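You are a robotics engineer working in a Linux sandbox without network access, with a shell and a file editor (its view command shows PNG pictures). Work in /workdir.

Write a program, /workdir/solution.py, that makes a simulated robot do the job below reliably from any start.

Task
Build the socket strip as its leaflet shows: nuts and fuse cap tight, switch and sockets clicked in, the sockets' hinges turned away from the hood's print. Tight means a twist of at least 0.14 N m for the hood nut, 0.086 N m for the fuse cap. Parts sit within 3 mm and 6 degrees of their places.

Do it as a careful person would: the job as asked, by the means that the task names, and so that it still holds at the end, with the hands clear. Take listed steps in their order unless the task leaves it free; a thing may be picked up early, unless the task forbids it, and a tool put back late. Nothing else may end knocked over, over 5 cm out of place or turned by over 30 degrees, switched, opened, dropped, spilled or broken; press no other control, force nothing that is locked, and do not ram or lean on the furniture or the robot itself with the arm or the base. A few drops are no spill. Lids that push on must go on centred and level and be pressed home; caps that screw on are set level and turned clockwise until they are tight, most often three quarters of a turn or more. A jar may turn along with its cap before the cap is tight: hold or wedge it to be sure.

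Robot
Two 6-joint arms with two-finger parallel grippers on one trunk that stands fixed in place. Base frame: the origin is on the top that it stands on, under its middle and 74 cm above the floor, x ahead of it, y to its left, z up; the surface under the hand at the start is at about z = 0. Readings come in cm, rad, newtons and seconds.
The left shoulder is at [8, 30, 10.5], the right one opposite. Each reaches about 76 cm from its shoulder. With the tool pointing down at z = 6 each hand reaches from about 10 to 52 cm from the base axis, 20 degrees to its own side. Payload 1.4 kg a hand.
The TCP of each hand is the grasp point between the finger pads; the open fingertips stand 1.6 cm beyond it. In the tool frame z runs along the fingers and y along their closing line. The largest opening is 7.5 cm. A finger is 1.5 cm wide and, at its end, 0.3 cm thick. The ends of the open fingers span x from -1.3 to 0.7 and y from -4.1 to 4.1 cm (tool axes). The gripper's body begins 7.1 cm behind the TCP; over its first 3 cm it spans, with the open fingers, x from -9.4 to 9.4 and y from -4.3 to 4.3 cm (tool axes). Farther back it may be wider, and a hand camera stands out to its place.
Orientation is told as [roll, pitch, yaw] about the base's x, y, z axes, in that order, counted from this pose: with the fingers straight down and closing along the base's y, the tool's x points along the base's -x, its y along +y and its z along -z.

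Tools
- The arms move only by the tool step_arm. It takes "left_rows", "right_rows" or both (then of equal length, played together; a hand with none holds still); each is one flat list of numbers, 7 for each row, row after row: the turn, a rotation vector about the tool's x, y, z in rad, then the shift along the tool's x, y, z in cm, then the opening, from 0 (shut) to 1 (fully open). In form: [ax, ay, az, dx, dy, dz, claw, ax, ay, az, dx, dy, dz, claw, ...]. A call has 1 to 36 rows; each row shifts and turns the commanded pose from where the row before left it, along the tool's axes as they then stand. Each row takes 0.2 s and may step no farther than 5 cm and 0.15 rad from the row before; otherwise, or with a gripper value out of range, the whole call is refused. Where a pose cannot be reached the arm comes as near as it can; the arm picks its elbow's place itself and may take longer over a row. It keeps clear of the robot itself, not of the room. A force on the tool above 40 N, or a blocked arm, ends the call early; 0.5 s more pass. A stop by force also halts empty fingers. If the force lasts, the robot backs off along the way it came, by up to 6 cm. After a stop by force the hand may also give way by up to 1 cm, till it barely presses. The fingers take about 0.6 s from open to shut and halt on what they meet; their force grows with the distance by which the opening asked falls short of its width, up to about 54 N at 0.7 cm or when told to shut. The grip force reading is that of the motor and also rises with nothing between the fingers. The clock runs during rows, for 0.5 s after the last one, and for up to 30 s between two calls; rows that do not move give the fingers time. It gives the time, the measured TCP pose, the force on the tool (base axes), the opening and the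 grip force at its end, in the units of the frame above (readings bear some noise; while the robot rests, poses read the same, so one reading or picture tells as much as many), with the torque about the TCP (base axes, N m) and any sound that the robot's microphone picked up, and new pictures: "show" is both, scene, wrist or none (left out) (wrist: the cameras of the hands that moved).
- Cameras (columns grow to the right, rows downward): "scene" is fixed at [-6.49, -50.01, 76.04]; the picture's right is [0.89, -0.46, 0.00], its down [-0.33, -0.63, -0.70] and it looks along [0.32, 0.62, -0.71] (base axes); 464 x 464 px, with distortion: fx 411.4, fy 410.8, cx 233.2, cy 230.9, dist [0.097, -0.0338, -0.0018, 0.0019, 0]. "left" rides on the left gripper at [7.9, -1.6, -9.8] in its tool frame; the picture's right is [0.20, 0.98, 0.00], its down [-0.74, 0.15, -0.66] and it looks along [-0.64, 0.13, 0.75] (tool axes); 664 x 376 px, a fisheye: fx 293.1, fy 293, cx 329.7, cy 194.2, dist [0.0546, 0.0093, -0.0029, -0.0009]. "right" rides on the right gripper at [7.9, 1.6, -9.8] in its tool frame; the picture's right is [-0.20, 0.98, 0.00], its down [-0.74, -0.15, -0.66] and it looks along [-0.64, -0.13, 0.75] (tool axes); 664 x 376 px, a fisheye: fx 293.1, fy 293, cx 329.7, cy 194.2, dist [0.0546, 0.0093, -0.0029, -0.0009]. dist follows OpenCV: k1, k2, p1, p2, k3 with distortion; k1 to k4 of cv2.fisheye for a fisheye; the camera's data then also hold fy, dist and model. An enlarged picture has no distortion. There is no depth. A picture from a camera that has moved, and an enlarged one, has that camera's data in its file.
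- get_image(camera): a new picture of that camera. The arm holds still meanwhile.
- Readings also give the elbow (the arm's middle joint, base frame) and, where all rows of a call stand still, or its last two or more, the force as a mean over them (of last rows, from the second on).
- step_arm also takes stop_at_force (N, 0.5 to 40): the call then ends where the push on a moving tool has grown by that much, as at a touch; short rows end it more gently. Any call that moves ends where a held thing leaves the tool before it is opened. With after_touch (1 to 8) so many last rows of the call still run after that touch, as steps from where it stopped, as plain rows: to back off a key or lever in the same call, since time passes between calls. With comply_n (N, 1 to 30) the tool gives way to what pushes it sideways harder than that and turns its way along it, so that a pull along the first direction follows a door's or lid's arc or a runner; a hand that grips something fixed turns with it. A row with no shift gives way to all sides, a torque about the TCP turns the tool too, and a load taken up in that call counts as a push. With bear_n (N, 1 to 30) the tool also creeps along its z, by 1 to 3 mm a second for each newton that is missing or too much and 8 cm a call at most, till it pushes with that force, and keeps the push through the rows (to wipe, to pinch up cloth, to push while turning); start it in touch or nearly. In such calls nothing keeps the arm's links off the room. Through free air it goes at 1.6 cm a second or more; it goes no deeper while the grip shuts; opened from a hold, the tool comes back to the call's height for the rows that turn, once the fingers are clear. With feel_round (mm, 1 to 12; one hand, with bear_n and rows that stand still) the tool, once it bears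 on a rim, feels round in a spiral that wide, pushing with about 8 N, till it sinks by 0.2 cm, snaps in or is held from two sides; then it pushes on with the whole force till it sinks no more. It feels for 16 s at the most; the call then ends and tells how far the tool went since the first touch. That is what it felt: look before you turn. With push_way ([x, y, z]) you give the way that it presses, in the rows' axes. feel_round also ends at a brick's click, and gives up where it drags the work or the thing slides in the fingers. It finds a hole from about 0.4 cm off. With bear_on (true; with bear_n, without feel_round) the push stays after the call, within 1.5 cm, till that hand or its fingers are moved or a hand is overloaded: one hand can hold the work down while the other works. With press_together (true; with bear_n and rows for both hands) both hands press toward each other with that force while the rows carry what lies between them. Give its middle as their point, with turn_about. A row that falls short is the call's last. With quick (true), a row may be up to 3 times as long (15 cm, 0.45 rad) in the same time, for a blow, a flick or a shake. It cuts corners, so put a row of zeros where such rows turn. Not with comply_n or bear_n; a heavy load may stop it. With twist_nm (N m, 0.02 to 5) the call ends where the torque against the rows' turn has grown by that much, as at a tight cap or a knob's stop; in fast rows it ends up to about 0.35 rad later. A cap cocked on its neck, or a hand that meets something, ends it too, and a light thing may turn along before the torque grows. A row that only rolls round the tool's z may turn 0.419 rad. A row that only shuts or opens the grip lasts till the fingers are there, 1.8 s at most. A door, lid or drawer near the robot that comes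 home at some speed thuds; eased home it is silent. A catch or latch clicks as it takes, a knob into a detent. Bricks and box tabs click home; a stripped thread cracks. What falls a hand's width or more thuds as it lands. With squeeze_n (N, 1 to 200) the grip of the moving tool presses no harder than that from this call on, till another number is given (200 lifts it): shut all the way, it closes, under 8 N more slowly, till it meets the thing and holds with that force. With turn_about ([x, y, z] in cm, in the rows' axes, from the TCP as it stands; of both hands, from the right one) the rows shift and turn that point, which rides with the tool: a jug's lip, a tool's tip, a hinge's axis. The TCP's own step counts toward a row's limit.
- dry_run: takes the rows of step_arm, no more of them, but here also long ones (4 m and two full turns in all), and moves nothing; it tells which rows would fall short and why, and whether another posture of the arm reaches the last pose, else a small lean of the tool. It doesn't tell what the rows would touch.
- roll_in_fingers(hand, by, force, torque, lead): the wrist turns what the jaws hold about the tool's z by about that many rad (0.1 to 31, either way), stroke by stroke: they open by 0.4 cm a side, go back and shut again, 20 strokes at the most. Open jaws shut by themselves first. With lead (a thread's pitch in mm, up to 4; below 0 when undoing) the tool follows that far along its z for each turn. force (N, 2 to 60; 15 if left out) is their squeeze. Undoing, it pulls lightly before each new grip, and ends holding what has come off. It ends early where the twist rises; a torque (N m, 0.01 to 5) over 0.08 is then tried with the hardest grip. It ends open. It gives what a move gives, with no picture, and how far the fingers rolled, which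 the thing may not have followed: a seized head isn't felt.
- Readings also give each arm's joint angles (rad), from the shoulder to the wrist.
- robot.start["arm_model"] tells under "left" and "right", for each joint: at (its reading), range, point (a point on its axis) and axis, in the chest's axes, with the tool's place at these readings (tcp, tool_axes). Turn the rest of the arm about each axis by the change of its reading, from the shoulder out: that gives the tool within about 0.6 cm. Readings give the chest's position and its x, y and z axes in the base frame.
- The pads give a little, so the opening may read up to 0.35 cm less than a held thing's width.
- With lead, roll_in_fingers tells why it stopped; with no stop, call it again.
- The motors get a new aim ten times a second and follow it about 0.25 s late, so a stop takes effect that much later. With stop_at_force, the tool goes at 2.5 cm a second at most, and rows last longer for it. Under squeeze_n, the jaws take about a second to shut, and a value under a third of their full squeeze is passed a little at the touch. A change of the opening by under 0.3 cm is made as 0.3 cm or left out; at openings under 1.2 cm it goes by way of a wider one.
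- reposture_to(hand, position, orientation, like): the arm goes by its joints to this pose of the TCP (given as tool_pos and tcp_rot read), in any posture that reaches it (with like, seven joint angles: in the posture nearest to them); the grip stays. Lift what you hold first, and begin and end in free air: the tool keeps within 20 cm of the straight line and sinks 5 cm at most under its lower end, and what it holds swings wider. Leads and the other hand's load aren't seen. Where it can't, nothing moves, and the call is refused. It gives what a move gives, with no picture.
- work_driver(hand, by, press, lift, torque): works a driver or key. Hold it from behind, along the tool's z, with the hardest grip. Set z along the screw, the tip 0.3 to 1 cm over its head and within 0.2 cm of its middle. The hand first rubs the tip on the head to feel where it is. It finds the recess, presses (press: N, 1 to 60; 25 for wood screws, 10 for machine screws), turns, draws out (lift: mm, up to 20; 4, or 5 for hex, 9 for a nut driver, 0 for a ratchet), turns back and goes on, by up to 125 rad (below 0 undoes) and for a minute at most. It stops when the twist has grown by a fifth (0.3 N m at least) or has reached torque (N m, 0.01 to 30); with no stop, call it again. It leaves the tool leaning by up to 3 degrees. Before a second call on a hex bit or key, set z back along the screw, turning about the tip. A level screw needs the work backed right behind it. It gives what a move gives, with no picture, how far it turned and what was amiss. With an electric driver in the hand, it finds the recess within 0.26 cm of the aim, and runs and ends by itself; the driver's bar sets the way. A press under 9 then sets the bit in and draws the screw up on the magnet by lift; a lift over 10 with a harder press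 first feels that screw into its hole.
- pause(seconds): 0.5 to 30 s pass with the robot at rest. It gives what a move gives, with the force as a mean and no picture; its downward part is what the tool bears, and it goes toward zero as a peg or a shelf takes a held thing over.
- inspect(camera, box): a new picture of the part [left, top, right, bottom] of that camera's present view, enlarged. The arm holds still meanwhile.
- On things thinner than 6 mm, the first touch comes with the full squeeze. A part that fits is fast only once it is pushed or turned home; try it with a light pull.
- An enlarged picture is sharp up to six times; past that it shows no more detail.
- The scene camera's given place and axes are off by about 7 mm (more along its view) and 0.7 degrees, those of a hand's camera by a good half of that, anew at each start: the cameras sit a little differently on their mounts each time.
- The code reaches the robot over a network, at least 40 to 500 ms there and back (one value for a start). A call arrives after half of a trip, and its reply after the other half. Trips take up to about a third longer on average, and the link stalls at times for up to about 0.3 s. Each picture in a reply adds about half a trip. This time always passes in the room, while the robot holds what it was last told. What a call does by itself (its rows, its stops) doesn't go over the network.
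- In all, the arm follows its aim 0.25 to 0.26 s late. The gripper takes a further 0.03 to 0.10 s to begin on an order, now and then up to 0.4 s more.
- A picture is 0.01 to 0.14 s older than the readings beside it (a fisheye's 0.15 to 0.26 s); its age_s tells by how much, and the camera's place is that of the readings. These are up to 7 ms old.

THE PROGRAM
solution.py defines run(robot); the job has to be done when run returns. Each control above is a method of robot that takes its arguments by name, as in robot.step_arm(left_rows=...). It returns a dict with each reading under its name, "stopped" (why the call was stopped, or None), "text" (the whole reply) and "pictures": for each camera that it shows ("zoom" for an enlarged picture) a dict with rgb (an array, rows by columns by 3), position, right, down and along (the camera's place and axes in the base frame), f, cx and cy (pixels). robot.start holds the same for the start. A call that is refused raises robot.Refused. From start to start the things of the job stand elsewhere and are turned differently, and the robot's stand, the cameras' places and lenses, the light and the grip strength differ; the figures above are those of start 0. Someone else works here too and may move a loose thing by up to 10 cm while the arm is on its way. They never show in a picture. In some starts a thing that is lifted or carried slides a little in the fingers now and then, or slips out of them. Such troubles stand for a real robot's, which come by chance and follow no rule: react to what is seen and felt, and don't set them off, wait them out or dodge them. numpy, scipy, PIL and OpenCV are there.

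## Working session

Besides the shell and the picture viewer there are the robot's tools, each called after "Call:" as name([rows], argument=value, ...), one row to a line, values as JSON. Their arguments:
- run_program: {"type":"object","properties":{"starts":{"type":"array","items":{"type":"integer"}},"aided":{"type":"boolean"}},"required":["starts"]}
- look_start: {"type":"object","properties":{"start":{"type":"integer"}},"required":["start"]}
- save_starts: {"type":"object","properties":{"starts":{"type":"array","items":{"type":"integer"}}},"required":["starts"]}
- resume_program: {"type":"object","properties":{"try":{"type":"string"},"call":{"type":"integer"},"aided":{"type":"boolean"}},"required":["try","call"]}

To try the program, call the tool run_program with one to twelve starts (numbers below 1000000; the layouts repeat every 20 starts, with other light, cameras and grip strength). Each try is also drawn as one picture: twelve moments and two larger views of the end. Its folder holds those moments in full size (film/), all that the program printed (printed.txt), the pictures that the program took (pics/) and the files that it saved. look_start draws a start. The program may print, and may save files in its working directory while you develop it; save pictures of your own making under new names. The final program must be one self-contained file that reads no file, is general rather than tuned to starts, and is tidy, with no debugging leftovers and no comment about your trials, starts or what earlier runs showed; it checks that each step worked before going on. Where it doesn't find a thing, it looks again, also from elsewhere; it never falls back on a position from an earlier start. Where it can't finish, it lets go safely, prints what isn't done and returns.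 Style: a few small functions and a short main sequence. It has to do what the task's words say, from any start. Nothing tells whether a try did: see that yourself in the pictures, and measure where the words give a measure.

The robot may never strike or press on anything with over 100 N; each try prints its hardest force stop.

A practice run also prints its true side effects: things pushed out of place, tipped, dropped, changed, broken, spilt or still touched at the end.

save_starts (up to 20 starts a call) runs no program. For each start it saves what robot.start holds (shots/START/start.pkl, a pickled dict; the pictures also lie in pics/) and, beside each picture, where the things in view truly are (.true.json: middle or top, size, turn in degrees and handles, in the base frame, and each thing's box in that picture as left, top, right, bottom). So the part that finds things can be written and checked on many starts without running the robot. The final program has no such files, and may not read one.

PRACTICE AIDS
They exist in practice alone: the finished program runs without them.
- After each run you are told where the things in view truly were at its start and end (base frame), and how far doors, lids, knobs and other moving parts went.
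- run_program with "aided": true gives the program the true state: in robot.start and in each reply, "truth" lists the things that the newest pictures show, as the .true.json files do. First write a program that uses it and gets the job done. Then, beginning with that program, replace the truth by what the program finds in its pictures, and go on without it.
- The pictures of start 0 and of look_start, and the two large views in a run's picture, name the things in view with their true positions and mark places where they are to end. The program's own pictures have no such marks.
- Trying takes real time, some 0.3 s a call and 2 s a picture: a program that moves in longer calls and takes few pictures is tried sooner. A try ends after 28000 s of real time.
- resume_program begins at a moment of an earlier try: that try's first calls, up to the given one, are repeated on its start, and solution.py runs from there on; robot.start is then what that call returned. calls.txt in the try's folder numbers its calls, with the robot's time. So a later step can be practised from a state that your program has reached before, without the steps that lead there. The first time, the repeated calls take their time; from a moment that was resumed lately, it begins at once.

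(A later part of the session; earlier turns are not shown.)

```bash
cd /workdir && ls && wc -l src/*.py
```

```text
dev
pics
runs
shots
solution.py
src
start0
   48 src/a_geometry.py
   99 src/b_solids.py
  138 src/c_shapes.py
  190 src/d_vision.py
  230 src/e_arm.py
  137 src/f_parts.py
   79 src/g_top.py
  121 src/h_scene.py
  124 src/i_motion.py
  192 src/j_plan.py
  125 src/k_search.py
  115 src/l_work.py
  189 src/m_fit.py
  183 src/n_fasten.py
   59 src/o_main.py
 2029 total
```

```bash
cd /workdir && cat src/e_arm.py src/f_parts.py
```

```text
# ---------------------------------------------------------------- arms

JOINTS = [0, 1, 3, 4, 5, 6]
DOWN = spin(y=180)
WIDEST = 7.5
POLE = np.outer(range(0, 40, 3), (0, 0, 1))
DRAG = np.array([0.0045, 0.012, 0.0085, 0.006, 0.005, 0.005])  # rad by which friction keeps each joint behind
STIFFNESS = np.array([80, 80, 80, 10, 10, 10]) * 100  # N cm per rad


class Failure(Exception):
    """A step did not work."""


def pointing(position, yaw=0.0, tilt=0.0):
    """A tool pose with the fingers down, facing yaw, and tilted forward by tilt."""
    return shift(*position) @ spin(z=yaw) @ spin(y=-tilt) @ DOWN


class Chain:
    """The kinematics of one arm: a swivel, three joints in an upright plane, and a wrist that leans and rolls."""

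    def __init__(self, start, hand):
        model, chest = start["arm_model"][hand], np.array(start["chest position"])
        self.zero, self.points, self.axes = (np.array(model[key])[JOINTS] for key in ("at", "point", "axis"))
        self.points = self.points + chest
        self.axes /= norm(self.axes, axis=1, keepdims=True)
        self.low, self.high = np.array(model["range"])[JOINTS].T
        self.home = pose(model["tcp"] + chest, Rotation.from_matrix(np.transpose(model["tool_axes"])).as_matrix())
        self.foot = self.points[0] * [1, 1, 0]
        lean, roll = apply(inv(self.home), self.points[4:])
        self.wrist = np.r_[roll[:2], lean[2]]
        self.links = norm(np.diff([*self.points[1:4], apply(self.home, self.wrist)], axis=0), axis=1)
        self.shoulder = complex(self.points[1, 2], norm((self.points[1] - self.foot)[:2]))
        self.signs = np.sign(self.axes[range(6), [2, 1, 1, 1, 0, 2]])
        self.datum = self.zero - self.signs * self.bends(self.home)

    def posture(self, angles):
        """The tool's pose, the joints' axes and a point on each."""
        turn, offset, axes, points = np.eye(3), np.zeros(3), np.zeros((6, 3)), np.zeros((6, 3))
        for i, angle in enumerate(angles - self.zero):
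            axes[i], points[i] = turn @ self.axes[i], turn @ self.points[i] + offset
            turn = turn @ cv2.Rodrigues(self.axes[i] * angle)[0]
            offset = points[i] - turn @ self.points[i]
        return pose(offset, turn) @ self.home, axes, points

    def motion(self, angles):
        """The tool's pose and how each joint shifts and turns it."""
        frame, axes, points = self.posture(angles)
        return frame, np.vstack([np.cross(axes, frame[:3, 3] - points).T, axes.T])

    def spine(self, angles):
        """Points along the middle of the arm, from its foot to its wrist."""
        frame, _, points = self.posture(angles)
        joints = [self.foot + [0, 0, 3], *points[1:4], apply(frame, self.wrist)]
        return np.vstack([np.linspace(a, b, 9) for a, b in zip(joints, joints[1:])])

    def tool(self, angles):
        return self.posture(angles)[0]

    def bends(self, frame):
        """The angles between the links that put the tool at the frame; not numbers if it is too far."""
        x, y, z = apply(frame, self.wrist) - self.foot
        swivel = np.arctan2(y, x)
        turn = pose(turn=(0, 0, -swivel)) @ frame @ DOWN
        pitch, lean, roll = np.arctan2(turn[0, 2], turn[2, 2]), -np.arcsin(turn[1, 2]), np.arctan2(*turn[1, :2])
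        upper, fore, hand = self.links
        span = complex(z, np.hypot(x, y)) + hand * np.exp(1j * pitch) - self.shoulder
        cosine = (abs(span) ** 2 - upper ** 2 - fore ** 2) / (2 * upper * fore)
        elbow = np.arccos(cosine) if abs(cosine) < 0.98 else np.nan
        rise = np.angle(span) - np.angle(upper + fore * np.exp(1j * elbow))
        return np.array([swivel, rise, elbow, pitch - rise - elbow, lean, roll])

    def solve(self, frame):
        return self.datum + self.signs * self.bends(frame)

    def polish(self, frame, angles):
        """Bring angles that nearly give the frame right onto it."""
        now, rates = self.motion(angles)
        miss = np.r_[frame[:3, 3] - now[:3, 3], cv2.Rodrigues(frame[:3, :3] @ now[:3, :3].T)[0].ravel()]
        return angles + np.linalg.solve(rates, miss)


class Arm:
    """One arm with its camera. Its error, six joint offsets and a shift, is found by looking."""

    def __init__(self, robot, hand):
        self.robot, self.hand, self.chain = robot, hand, Chain(robot.start, hand)
        self.lens = robot.start["pictures"][hand]
        self.error, self.opening, self.load, self.grip = np.zeros(9), WIDEST, None, None
        self.partner, self.snaps, self.astray = None, 0, False
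        self.snags = []  # the postures in which it has been blocked
        self.note(robot.start)
        self.aim, self.command = self.read, self.tool
        axes = Rotation.from_matrix(np.transpose([self.lens[key] for key in ("right", "down", "along")]))
        self.mount = inv(self.tool) @ pose(self.lens["position"], axes.as_matrix())

    def note(self, reply):
        self.reply = reply
        turn = Rotation.from_euler("xyz", self.reading("tcp_rot")).as_matrix()
        frame = pose(self.reading("tool_pos"), turn) @ DOWN
        self.read = self.chain.polish(frame, np.array(self.reading("joint angles"))[JOINTS])

    def reading(self, name):
        return self.reply[f"{self.hand}_{name}"]

    def tool_at(self, angles):
        """Where the tool truly is at these readings."""
        return shift(*self.error[6:]) @ self.chain.tool(angles + self.error[:6])

    @property
    def tool(self):
        return self.tool_at(self.read)

    @property
    def width(self):
        return self.reading("gripper_width")

    @property
    def spine(self):
        return self.chain.spine(self.read)

    def solve(self, frame):
        """The readings at which the tool is truly at the frame."""
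        frame = shift(*-self.error[6:]) @ frame
        angles = self.chain.solve(frame)
        if np.isnan(angles).any():
            raise Failure(f"the {self.hand} arm is too short")
        return self.chain.polish(frame, angles) - self.error[:6]

    def room(self, frame):
        """By how many rad the joints stay within their limits with the tool at the frame."""
        angles = self.chain.solve(shift(*-self.error[6:]) @ frame) - self.error[:6]
        room = np.minimum(angles - self.chain.low, self.chain.high - angles).min()
        return -1.0 if np.isnan(room) else room

    def rows(self, route, pace=1.0):
        """Rows, rounded as the robot takes them, through a list of joint angles, and the pose that they command."""
        rows, begin, command = [], self.aim, self.command
        for goal in np.clip(route, self.chain.low + 0.003, self.chain.high - 0.003):
            for count in itertools.count(max(1, int(np.abs(goal - begin).max() / 0.2 / pace))):
                frames = [self.chain.tool(angles) for angles in np.linspace(begin, goal, count + 1)]
                steps = [twist(inv(a) @ b) for a, b in zip(frames, frames[1:])]
                if max(max(norm(step[:3]) / 4.8, norm(step[3:]) / 0.148) for step in steps) < pace:
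                    break
            for frame in frames[1:]:
                step = twist(inv(command) @ frame)
                way, turn = step[:3].round(2), step[3:].round(4)
                rows.append([*turn, *way, self.opening / WIDEST])
                command = command @ pose(way, turn)
            begin = goal
        return np.array(rows), command

    def allows(self, route):
        """Whether the robot can follow the route without meeting itself, by its readings and as it truly stands."""
        route = [*route, route[-1] + self.error[:6]]
        rows = next(rows for rows, _ in (self.rows(route, pace) for pace in (1, 2, 4)) if len(rows) <= 36)
        return "fall short" not in self.robot.dry_run(**{self.hand + "_rows": rows.ravel().tolist()})["text"]

    def reset_aims(self):
        """Tell both arms to stay where they are, so that their aims are known again; one that refuses is astray."""
        self.partner.note(self.reply)
        for arm in (self.partner, self):
            arm.aim, arm.command, arm.astray = arm.read, arm.chain.tool(arm.read), True
            with contextlib.suppress(self.robot.Refused):
                arm.note(self.robot.reposture_to(hand=arm.hand, position=arm.reading("tool_pos"),
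                                                 orientation=arm.reading("tcp_rot")))
                arm.astray = False

    def play(self, route, pace=1.0, **options):
        """Follow the route; returns whether it ran to its end."""
        rows, self.command = self.rows(route, pace)
        self.aim = np.clip(route[-1], self.chain.low + 0.003, self.chain.high - 0.003)
        for first in range(0, len(rows), 36):
            self.note(self.robot.step_arm(**{self.hand + "_rows": rows[first:first + 36].ravel().tolist()}, **options))
            self.snaps += "heard: snap" in self.reply["text"]
            if self.reply["stopped"] or "out of reach" in self.reply["text"]:
                if "blocked" in self.reply["text"] or "out of reach" in self.reply["text"]:
                    self.snags.append(self.read)
                self.reset_aims()
                return False
        return True

    def picture(self, point, radius):
        """An enlarged picture of what lies within the radius round a point."""
        seen = apply(inv(self.tool @ self.mount), point)
        lens = self.lens
        matrix = np.array([[lens["f"], 0, lens["cx"]], [0, lens["fy"], lens["cy"]], [0, 0, 1]])
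        middle = cv2.fisheye.projectPoints(seen[None, None], np.zeros(3), np.zeros(3), matrix, np.array(lens["dist"]))[0]
        half = np.clip(lens["f"] * np.arctan(radius / norm(seen)), 56, 230) * np.array([1, 0.5])
        middle = np.clip(middle.ravel(), half, lens["rgb"].shape[1::-1] - half)
        reply = self.robot.inspect(camera=self.hand, box=np.r_[middle - half, middle + half].astype(int).tolist())
        return HandPicture(self, reply["pictures"]["zoom"])


class HandPicture(Picture):
    """A picture from a hand's camera, whose place follows the arm's calibration."""

    def __init__(self, arm, data):
        super().__init__(data, None)
        self.arm, self.read, self.width = arm, arm.read, round(arm.width, 1)
        self.update()
        hidden = np.zeros(self.rgb.shape[:2], np.uint8)
        loads = [apply(arm.grip, arm.load.shape.points)] if arm.load else []
        for points in [solid.points for solid in hand_shape(self.width).solids[:5]] + loads:
            cv2.fillConvexPoly(hidden, cv2.convexHull(self.pixels(apply(self.tool, points)).astype(np.int32)), 1)
        hand = apply(arm.partner.tool, [(0, 0, -3), (-5, 0, -9), (6, 0, -9)])
        for point in [*arm.spine, *arm.partner.spine, *hand, *POLE]:
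            depth = apply(inv(self.frame), point)[2]
            if depth > 10:
                cv2.circle(hidden, self.pixels(point).astype(int).tolist(), int(4.5 * self.f / depth), 1, -1)
        self.free = 1 - cv2.dilate(hidden, np.ones((15, 15)))

    def tones(self):
        """The picture's tones, balanced by the mat, which fills most of what lies below the camera."""
        pixels = np.mgrid[:self.size[0]:8, :self.size[1]:8].reshape(2, -1).T
        rays = self.rays(pixels)
        below = (self.free[pixels[:, 1], pixels[:, 0]] > 0) & (rays[:, 2] < -0.6 * norm(rays, axis=1))
        colours = self.rgb[pixels[below, 1], pixels[below, 0]]
        off = (tones(colours) - tones(MAT))[:, :2]
        for width in (0.15, 0.08, 0.04):
            near = norm(off, axis=1) < max(width, np.percentile(norm(off, axis=1), 10))
            off -= np.median(off[near], axis=0)
        return tones(cv2.blur(self.rgb, (3, 3)) * (MAT / np.median(colours[near], axis=0)))

    def update(self):
        self.tool = self.arm.tool_at(self.read)
        self.frame = self.tool @ self.arm.mount
        self.fingers = Body(finger_shape(self.width), self.tool, blind=True)
# ---------------------------------------------------------------- the parts and where they are


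class Part:
    """A part of the kit. It is at frame; seat is its place on the strip, and it looks the same each symmetry degrees."""

    def __init__(self, kind, shape, symmetry, seat=None, name=None):
        self.kind, self.name, self.shape, self.symmetry, self.seat = kind, name or kind, shape, symmetry, seat
        self.low, self.high = shape.points.min(0), shape.points.max(0)
        self.centre, self.radius = (self.low + self.high) / 2, norm(shape.points[:, :2], axis=1).max()
        self.is_long = self.radius > 4
        self.frame, self.entered = None, False
        self.fallen = False  # whether it may lie any way up

    @property
    def body(self):
        return Body(self.shape, self.frame)

    @property
    def middle(self):
        return apply(self.frame, self.centre)

    @property
    def is_tipped(self):
        return self.frame[2, 2] < 0.8

    def ends(self, frame):
        return apply(frame, [(x, 0, self.high[2] / 2) for x in (self.low[0], self.high[0])])

    def is_near(self, frame, distance, degrees):
        turn, period = heading(inv(self.frame) @ frame), self.symmetry or 1
        return norm((frame - self.frame)[:2, 3]) < distance and abs((turn + period / 2) % period - period / 2) < degrees

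    def fallen_frames(self, frame):
        """The ways in which the part may have come to lie where it would stand at the frame."""
        if self.is_long:
            yaws, rests = range(0, self.symmetry, 180), [spin(x=roll) for roll in (0, 15, -15, 90, -90)]
        else:
            tipped = spin(y=67 if self.kind == "socket" else 87)
            yaws, rests = range(0, 360, 30), [shift(), *(tipped @ spin(z=side) for side in range(0, self.symmetry or 1, 90))]
        for rest in rests:
            (x, y, _), low = apply(rest, self.centre), apply(rest, [*self.shape.points, (0, 0, 0)])[:, 2].min()
            yield from (frame @ shift(*self.centre[:2]) @ spin(z=yaw) @ shift(-x, -y, -low) @ rest for yaw in yaws)

    def lie(self, frame, eye):
        """Take a fallen part to be at the frame; if that is nearly on the table, its distance from the eye is corrected."""
        heights, ray = apply(frame, self.shape.points)[:, 2], apply(frame, self.centre) - eye
        self.fallen = np.abs(heights - self.shape.points[:, 2]).max() > 0.5
        self.frame = shift(*-ray / ray[2] * heights.min() * (heights.min() < 0.6)) @ frame if self.fallen else flat(frame)


def kit():
    """The parts in the order in which the leaflet puts them on the base."""
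    bars = [Part("bar", bar_shape(colour), 180, shift(4.2, y, 0.3), f"{name} bar") for name, (y, colour) in LANES.items()]
    return [*bars,
            Part("gland", gland_shape(), 360, shift(-15, 0, 0.3)),
            Part("block", block_shape(), 180, shift(SWITCH_X, 0, 0.3)),
            Part("hood", hood_shape(), 360, shift(z=0.3)),
            *(Part("nut", nut_shape(), 0, shift(x, 0, 4.1)) for x in STUDS),
            Part("fuse", fuse_shape(), 0, shift(TUBE, 0, 2.4)),
            Part("cap", cap_shape(), 0, shift(TUBE, 0, 4.27)),
            Part("switch", switch_shape(), 360, shift(SWITCH_X, 0, 2.32)),
            *(Part("socket", socket_shape(), 360, shift(x, 0, 1.77)) for x in SOCKET_XS)]


def flat(frame):
    return shift(*frame[:2, 3]) @ spin(z=heading(frame))


class Calibration:
    """A Kalman filter over the arms' errors and the places of the parts that lie on the table."""

    def __init__(self, arms, parts):
        self.arms = arms
        self.rows = {arm: slice(9 * i, 9 * i + 9) for i, arm in enumerate(arms)}
        self.rows.update({part: slice(18 + 3 * i, 21 + 3 * i) for i, part in enumerate(parts)})
        self.spread = np.zeros((18 + 3 * len(parts),) * 2)
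        self.last = {arm: arm.read for arm in arms}
        for arm in arms:
            # With the hand at rest straight ahead, an arm's offsets turn the tool but hardly shift it.
            causes = np.eye(9)
            causes[6:, :6] = -arm.chain.motion(arm.chain.solve(pointing(arm.chain.foot + [33.5, 0, 12])))[1][:3]
            causes *= [0.01, 0.02, 0.025, 0.06, 0.03, 0.04, 0.3, 0.2, 0.25]
            self.spread[self.rows[arm], self.rows[arm]] = causes @ causes.T
        for part in parts:
            self.forget(part)

    def forget(self, part, distance=1.0, degrees=8.0):
        rows = self.rows[part]
        self.spread[rows], self.spread[:, rows] = 0, 0
        self.spread[rows, rows] = np.diag(np.square([distance, distance, np.radians(degrees)]))

    def doubt(self, arm):
        """By how many rad an arm's hand may be turned from where it is thought to be."""
        rates = np.c_[arm.chain.motion(arm.read)[1][3:], np.zeros((3, 3))]
        return np.sqrt(np.trace(rates @ self.spread[self.rows[arm], self.rows[arm]] @ rates.T) / 2)

    def expect(self, picture, part):
        """How the part's pose as seen changes with the filter's numbers, and that pose's covariance."""
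        arm = picture.arm
        own = self.rows[arm].start + np.arange(6)
        self.spread[own, own] += 0.003 ** 2 * np.minimum(norm(picture.read - self.last[arm]), 1)
        self.last[arm] = picture.read
        motion = arm.chain.motion(picture.read + arm.error[:6])[1]
        shifts = motion[:3] + np.cross(motion[3:].T, part.frame[:3, 3] - picture.tool[:3, 3]).T
        back = part.frame[:3, :3].T
        rates = np.zeros((6, len(self.spread)))
        rates[:, self.rows[arm]] = -np.block([[back @ shifts, back], [back @ motion[3:], np.zeros((3, 3))]])
        rates[[0, 1, 5], self.rows[part]] = np.eye(3)
        length, width, _ = part.high - part.low
        ray = np.r_[apply(inv(part.frame), picture.eye) * 0.05 / width, 0, 0, 0]
        flaws = np.outer(ray, ray) + leeway(0.06, 0.2 + 3 / np.array([width, length, length]))
        return rates, rates @ self.spread @ rates.T + flaws

    def learn(self, picture, part, fit):
        rates, spread = self.expect(picture, part)
        gain = self.spread @ rates.T @ inv(spread)
        change = gain @ twist(inv(part.frame) @ fit.frame)
        self.spread -= gain @ (spread - inv(fit.info)) @ gain.T
        for thing, rows in self.rows.items():
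            if thing in self.arms:
                thing.error = thing.error + change[rows]
            elif thing.frame is not None:
                thing.frame = thing.frame @ pose([*change[rows][:2], 0], [0, 0, change[rows][2]])
        picture.update()


def find_fingers(picture):
    """Correct the place of a hand's camera by where the fingers show in its picture."""
    fits = []
    for depth in np.linspace(-1.5, 1.5, 7):
        fingers = Body(picture.fingers.shape, shift(*depth * picture.frame[:3, 2]) @ picture.tool)
        frame = slide(picture, fingers, [], 1.3)
        fits.append(refine(picture, fingers._replace(frame=frame), [], frame, leeway(0.6, 0.3), (20, 12, 6, 3)))
    if best(fits).quality > GOOD:
        picture.arm.mount = inv(best(fits).frame) @ picture.frame
    return best(fits).quality > GOOD
```

```bash
cd /workdir && cat src/g_top.py src/h_scene.py src/i_motion.py
```

```text
# ---------------------------------------------------------------- spotting parts by colour, as seen from above

GRID = 3  # points per cm
# The colour by which each part is spotted, and the height at which it shows.
SIGNS = {"base": (FLOOR, 0.4), "hood": (WHITE, 3.6), "strip": (WHITE, 3.9), "socket": (NAVY, 3.1),
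         "switch": (RED, 2.4), "block": (ORANGE, 1.3), "cap": (YELLOW, 1.3), "holder": (WOOD, 1.2),
         "gland": (BLACK, 1.5), "nut": (BLACK, 1), "fuse": (GLASS, 0.5),
         **{f"{name} bar": (colour, 0.6) for name, (_, colour) in LANES.items()}}


def tones(colours):
    """Two hues, which shadows leave alone, and the brightness of colours."""
    return np.log(np.asarray(colours, np.float32) + 8) @ np.float32([[1, 0, 1 / 3], [-1, -1, 1 / 3], [0, 1, 1 / 3]])


def level_grid(low, high, z):
    return np.stack(np.meshgrid(*[np.arange(a, b, 1 / GRID) for a, b in zip(low, high)], z), -1)[:, :, 0]


def visibility(picture, points):
    """How well a picture shows each point of a grid: best from right above, not at all behind the hand."""
    way = points - picture.eye
    free = cv2.remap(picture.free, picture.pixels(points).astype(np.float32), None, cv2.INTER_NEAREST)
    return free * (way @ picture.frame[:3, 2] > 1) * (way[..., 2] / norm(way, axis=2)) ** 4


def clarity(picture, part, frame):
    """How well a picture would show the part at the frame; above 0.1 only with both its ends in view."""
    return (visibility(picture, part.ends(frame)[None]).min()
            + 0.1 * visibility(picture, apply(frame, part.shape.points)[None]).mean())


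def likeness(pictures, points, colour):
    """How much each point of a grid has the colour, from 0 to 1."""
    key, total, weights = tones(colour), 0, 1e-4
    tolerance = np.r_[[0.025 + 0.46 * norm((key - tones(MAT))[:2])] * 2, 0.8]
    for picture in pictures:
        seen = cv2.remap(picture.tones, picture.pixels(points).astype(np.float32), None, cv2.INTER_LINEAR)
        weight = visibility(picture, points) ** 2
        total, weights = total + weight * np.exp(-np.square((seen - key) / tolerance).sum(2)), weights + weight
    return np.float32(total / weights)


def within(part, frame, points, margin):
    """Which points lie over or under a part that is at the frame."""
    local = apply(inv(frame), points)[..., :2]
    return ((local > part.low[:2] - margin) & (local < part.high[:2] + margin)).all(-1)


def stencil(patch, yaw):
    """A filter that counts for the footprint of a patch of points at the yaw, and against the ring round it."""
    half = int((norm(patch[:, :2], axis=1).max() + 2) * GRID)
    inside = np.zeros((2 * half + 1,) * 2, np.uint8)
    corners = apply(spin(z=yaw), patch)[:, :2] * GRID + half
    cv2.fillConvexPoly(inside, cv2.convexHull(np.int32(corners * 16)), 1, shift=4)
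    away = cv2.distanceTransform(1 - inside, cv2.DIST_L2, 3) / GRID
    ring = (away > 0.7) & (away < 1.8)
    return np.float32(inside / inside.sum() - ring / ring.sum())


def likely_places(pictures, part, middle, reach, others):
    """The few places within reach of the middle that look most like the part: a score and frames to try for each."""
    colour, height = SIGNS[part.name]
    patch = np.vstack([solid.points for solid in part.shape.solids if solid.colour == colour])
    centre = (patch.min(0) + patch.max(0)) / 2 * [1, 1, 0]
    points = level_grid(middle - reach - part.radius, middle + reach + part.radius, height)
    field = likeness(pictures, points, colour)
    for other in others:
        field[within(other, other.frame, points, 0.1)] = 0
    yaws, step = (np.arange(0, 180, 3), 180) if part.is_long else ([0, 45, 90, 135], 30)
    scores = np.array([cv2.filter2D(field, -1, stencil(patch - centre, yaw), borderType=cv2.BORDER_CONSTANT) for yaw in yaws])
    best = scores.max(0) * (np.abs(points[..., :2] - middle) < reach).all(2)
    places, least = [], max(0.4 * best.max(), 0.08)
    while len(places) < 8 and best.max() > least:
        at = np.unravel_index(best.argmax(), best.shape)
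        place = shift(*points[at][:2]) @ spin(z=yaws[scores[:, at[0], at[1]].argmax()])
        places.append((best[at], [place @ spin(z=turn) @ shift(*-centre) for turn in range(0, part.symmetry or 1, step)]))
        best[within(part, place @ shift(*-centre), points, 1)] = 0
    return places
# ---------------------------------------------------------------- what is known of the workplace


class Scene:
    """The arms and the parts. Parts that are seated become one shape with the strip."""

    def __init__(self, robot):
        self.robot = robot
        self.arms = [Arm(robot, hand) for hand in ("left", "right")]
        self.arms[0].partner, self.arms[1].partner = self.arms[::-1]
        self.strip, self.holder = Part("base", base_shape(), 360), Part("holder", holder_shape(), 90)
        self.kit = kit()
        self.fuse = next(part for part in self.kit if part.kind == "fuse")
        self.parts = [self.strip, self.holder, *self.kit]
        self.calibration = Calibration(self.arms, self.parts)
        self.seated, self.spots = [], []
        self.set_workplace(None)

    def set_workplace(self, frame):
        """Note where the leaflet stands, and with it all else that is fixed."""
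        self.workplace, self.fixtures = frame, []
        for shapes, place in ((mount_shapes(), shift()), (workplace_shapes(), frame)):
            for shape in shapes if place is not None else []:
                self.fixtures.append(Part("fixture", shape, 360))
                self.fixtures[-1].frame = place

    def make_room(self, part):
        """The leaflet's foot cannot be where a part has been seen to stand."""
        x, y, _ = apply(inv(self.workplace) @ part.frame, part.shape.points).T
        self.set_workplace(self.workplace @ shift(np.clip(x[abs(y) < 21].max(initial=-1) + 0.1, 0, 1)))

    def lying(self, but=None):
        """The parts that are known to be on the table."""
        held = [arm.load for arm in self.arms]
        return [part for part in self.parts if part.frame is not None and part is not but and part not in held]

    def obstacles(self, but):
        return self.lying(but) + self.fixtures

    def seat(self, part):
        self.seated.append(part)
        part.frame = None
        solids = [moved(each.seat, solid) for each in self.seated for solid in each.shape.solids]
        self.strip.shape = Shape(solids + base_shape().solids)
        if part.kind == "hood":
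            self.strip.name = "strip"

    def around(self, picture, body):
        """The bodies that may hide a body in the picture, or show behind it."""
        arm = picture.arm
        bodies = [part.body for part in self.lying()]
        if arm.load:
            bodies.append(Body(arm.load.shape, picture.tool @ arm.grip))
        low, high = picture.bounds(body)
        near = [picture.fingers]
        for other in bodies:
            first, last = picture.bounds(other)
            if other.shape is not body.shape and (first < high).all() and (last > low).all():
                near.append(other)
        return near

    def match(self, picture, body, spread):
        """Fit a body whose pose has this covariance: roughly first if it may be far off."""
        others, prior, size = self.around(picture, body), body.frame, np.ptp(body.shape.points, axis=0).max()
        reach = min(2.5 * np.sqrt(np.diag(spread)[:3].max()), size / 2 + 0.3, 4)
        if reach > 0.6:
            body = body._replace(frame=slide(picture, body, others, reach))
        swing = size * np.sqrt(spread[5, 5]) * picture.f / norm(prior[:3, 3] - picture.eye)
        fit = refine(picture, body, others, prior, spread, (40, 28, 20, 12, 6, 3)[0 if size < 10 and swing > 25 else 2:])
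        if size > 10:
            way = scan(picture, body._replace(frame=fit.frame), others, 0, 6)
            if abs(way[0, 3]) > 0.1:
                fit = best([fit, refine(picture, body._replace(frame=fit.frame @ way), others, prior @ way, spread)])
        return fit

    def measure(self, picture, part, least=GOOD):
        """Fit a part where it is thought to be; a good fit corrects its place and the arm's error."""
        spread, level = self.calibration.expect(picture, part)[1], np.diag([1, 1, 1, 0.15, 0.15, 1])
        # A lean must fit clearly better than none, as edges that run side by side are easily mixed up.
        fit = max((self.match(picture, part.body, each) for each in (spread, level @ spread @ level)), key=lambda fit:
                  fit.quality - 0.012 * norm(twist(inv(part.frame) @ fit.frame)[3:5] / np.sqrt(np.diag(spread)[3:5])))
        seen = inv(picture.tool) @ fit.frame
        if fit.quality > least:
            if not part.is_near(fit.frame, 0.9, 8):
                self.calibration.forget(part, 3, 10)
            self.calibration.learn(picture, part, fit)
        return fit._replace(frame=picture.tool @ seen)

    def spot(self, pictures, part, middle, reach, closely=False):
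        """The best fit of a part that stands within reach of the middle; closely, in a new picture of each likely place."""
        found, others = [(0, Fit(None, 0, 0, None))], self.obstacles(but=part)
        for score, frames in likely_places(pictures, part, middle[:2], reach, others)[:3 if closely else 8]:
            if score + SURE < max(merit for merit, _ in found) - 0.2:
                break
            if part is self.strip and self.seated:
                frames = [frame for frame in frames if abs(heading(inv(part.frame) @ frame)) <= 90]
            picture = max(pictures, key=lambda picture: clarity(picture, part, frames[0]))
            if closely:
                picture = picture.arm.picture(apply(frames[0], part.centre), part.radius + 2.5)
            doubt = np.degrees(self.calibration.doubt(picture.arm))
            spread = leeway([0.5, 0.5, 0.12 + 0.3 * doubt], [1 + doubt, 1 + doubt, 3 if part.is_long else 10])
            if part.fallen:
                frames, spread = part.fallen_frames(frames[0]), leeway([0.8, 0.8, 0.5], 7)
            fit = best(self.match(picture, Body(part.shape, frame), spread) for frame in frames)
            if fit.count > 12 and not any(within(other, other.frame, apply(fit.frame, part.centre), 0) for other in others):
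                found.append((score + fit.quality, fit))
        return max(found, key=lambda pair: pair[0])[1]

    def place(self, part, frame, pictures):
        """Take a part to stand at about the frame, and measure it in the pictures that show it."""
        self.calibration.forget(part, 3, 10)
        if part.fallen:
            return part.lie(frame, pictures[-1].eye)
        part.frame = flat(frame)
        for picture in sorted(pictures, key=lambda picture: -clarity(picture, part, part.frame))[:8]:
            if (visibility(picture, apply(part.frame, part.shape.points)[None]) > 0.1).mean() > 0.75:
                self.measure(picture, part)
                for each in pictures:
                    each.update()
        if part is self.holder:
            self.fuse.frame = part.frame @ shift(z=0.4)
# ---------------------------------------------------------------- moving

CRUISE = 7.5  # the height at which fingertips and loads cross the table
ROOM = 0.04  # rad that joints keep from their limits


def lowest(arm, frame):
    """The height of the lowest point of the hand and its load with the tool at the frame."""
    points = hand_shape(round(arm.opening, 1)).points
    if arm.load:
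        points = np.vstack([points, apply(arm.grip, arm.load.shape.points)])
    return apply(frame, points)[:, 2].min()


def raised(arm, frame, height=CRUISE):
    """The frame lifted till all is above the height, and leaned outward as far as the joints need it."""
    x, y, _ = frame[:3, 3] - arm.chain.foot
    axis = np.array([y, -x, 0]) / np.hypot(x, y)
    for inward, lean in itertools.product((0, 3, 6), np.radians(np.arange(0, 50, 2))):
        leaned = pose(frame[:3, 3] + inward * np.cross(axis, [0, 0, 1]), pose(turn=axis * lean)[:3, :3] @ frame[:3, :3])
        leaned = shift(z=max(height - lowest(arm, leaned), 0)) @ leaned
        if arm.room(leaned) > ROOM / 2:
            return leaned
    raise Failure("the arm cannot rise there")


def straight(arm, start, end, step=2.5):
    """Joint angles along the straight way between two frames."""
    way = twist(inv(start) @ end)
    count = 1 + int(max(norm(way[:3]) / step, norm(way[3:]) / 0.14))
    frames = [start @ pose(*np.split(way * share / count, 2)) for share in range(1, count)]
    return [*(arm.solve(frame) for frame in frames if arm.room(frame) > -1), arm.solve(end)]


def leading(arm, route):
    """The route with its end pushed on by as much as friction keeps the joints back."""
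    before = [arm.read, *route][-2]
    return [*route[:-1], route[-1] + DRAG * np.tanh((route[-1] - before) / 0.003)]


def upright_way(arm, frame):
    """Joint angles from the frame straight up, as far as the joints allow, and on to the height for crossing."""
    top = raised(arm, frame)
    rungs = [shift(z=z) @ frame for z in np.arange(0, min(top[2, 3] - frame[2, 3], 4.6), 1.5)]
    rungs = [frame, *itertools.takewhile(lambda rung: arm.room(rung) > 0, rungs[1:])]
    return [*map(arm.solve, rungs), *straight(arm, rungs[-1], top)]


def way_to(arm, frame):
    """The route up, across the table and down to the frame."""
    up, down = upright_way(arm, arm.tool), upright_way(arm, frame)[::-1]
    between = np.linspace(up[-1], down[0], 2 + int(np.abs(up[-1] - down[0]).max() / 0.4))[1:-1]
    return [*up[1:], *(arm.solve(raised(arm, arm.tool_at(angles), CRUISE - 0.5)) for angles in between), *down]


def travel(arm, frame):
    """Go up, across and down to the frame, and come to rest there."""
    if arm.astray:
        arm.play(upright_way(arm, arm.tool))
        arm.reset_aims()
    route = leading(arm, way_to(arm, frame))
    if not arm.play([*route, *[route[-1]] * 3]):
        raise Failure("the arm was stopped on its way")


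def move(arm, frame, step=2.5, **options):
    return arm.play(leading(arm, straight(arm, arm.tool, frame, step)), **options)


def shaking(route, first, last, shoulder=1.0):
    """The route with a shake on it that frees the joints from friction; its size goes from first to last."""
    sizes = np.linspace(first, last, len(route)) * (-1) ** np.arange(len(route))
    return [*(np.array(route) + sizes[:, None] * DRAG * [1, shoulder, -1, 1, 1, 1]), route[-1]]


def settle(arm, frame, tolerance=0.08, tries=3):
    """Bring the tool right to the frame."""
    goal = aim = arm.solve(frame)
    for _ in range(tries):
        miss = twist(inv(frame) @ arm.tool)
        if norm(miss[:2]) < tolerance and abs(miss[2]) < 2 * tolerance and norm(miss[3:]) < 0.01:
            break
        arm.play(shaking([aim] * 8, 1.8, 0.6))
        aim = aim + 0.5 * (goal - arm.read)


def ease_up(arm, height):
    """Rise straight up with the joints kept free, so that the hand does not swerve."""
    rungs = [shift(z=z) @ arm.tool for z in np.linspace(0, height, 2 + int(abs(height) / 0.35))[1:]]
    route = [arm.solve(rung) for rung in itertools.takewhile(lambda rung: arm.room(rung) > -0.02, rungs)]
    arm.play(shaking(route or [arm.read], 1.2, 1.2))


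def pushing(arm, angles, force):
    """The aim that makes the soft joints push the tool down with the force while they stand at the angles."""
    return angles - force * arm.chain.motion(angles + arm.error[:6])[1][2] / STIFFNESS


def press(arm, force):
    """Push straight down with the force, and let up again."""
    arm.play([pushing(arm, arm.read, share * force) for share in (0.2, 0.4, 0.6, 0.8, 1, 1, 1)])
    arm.play([pushing(arm, arm.read, share * force) for share in (0.6, 0.3, 0)])


def set_fingers(arm, opening, **options):
    arm.opening = opening
    arm.play([arm.aim], **options)


def get_clear(arm):
    """Raise the hand, with nothing in its fingers but its load."""
    if not arm.load and not arm.opening:
        set_fingers(arm, min(arm.width + 0.8, WIDEST))
    if lowest(arm, arm.tool) < 6:
        ease_up(arm, min(6.5 - lowest(arm, arm.tool), 3))
        travel(arm, raised(arm, arm.tool))


def park(arm):
    """Fold the arm up, out of the other's way."""
    side = np.sign(arm.chain.foot[1])
    spot = pointing(arm.chain.foot + [21, 5 * side, 21], 13 * side, 30)
    if norm((arm.tool - spot)[:3, 3]) > 4:
        travel(arm, spot)
```

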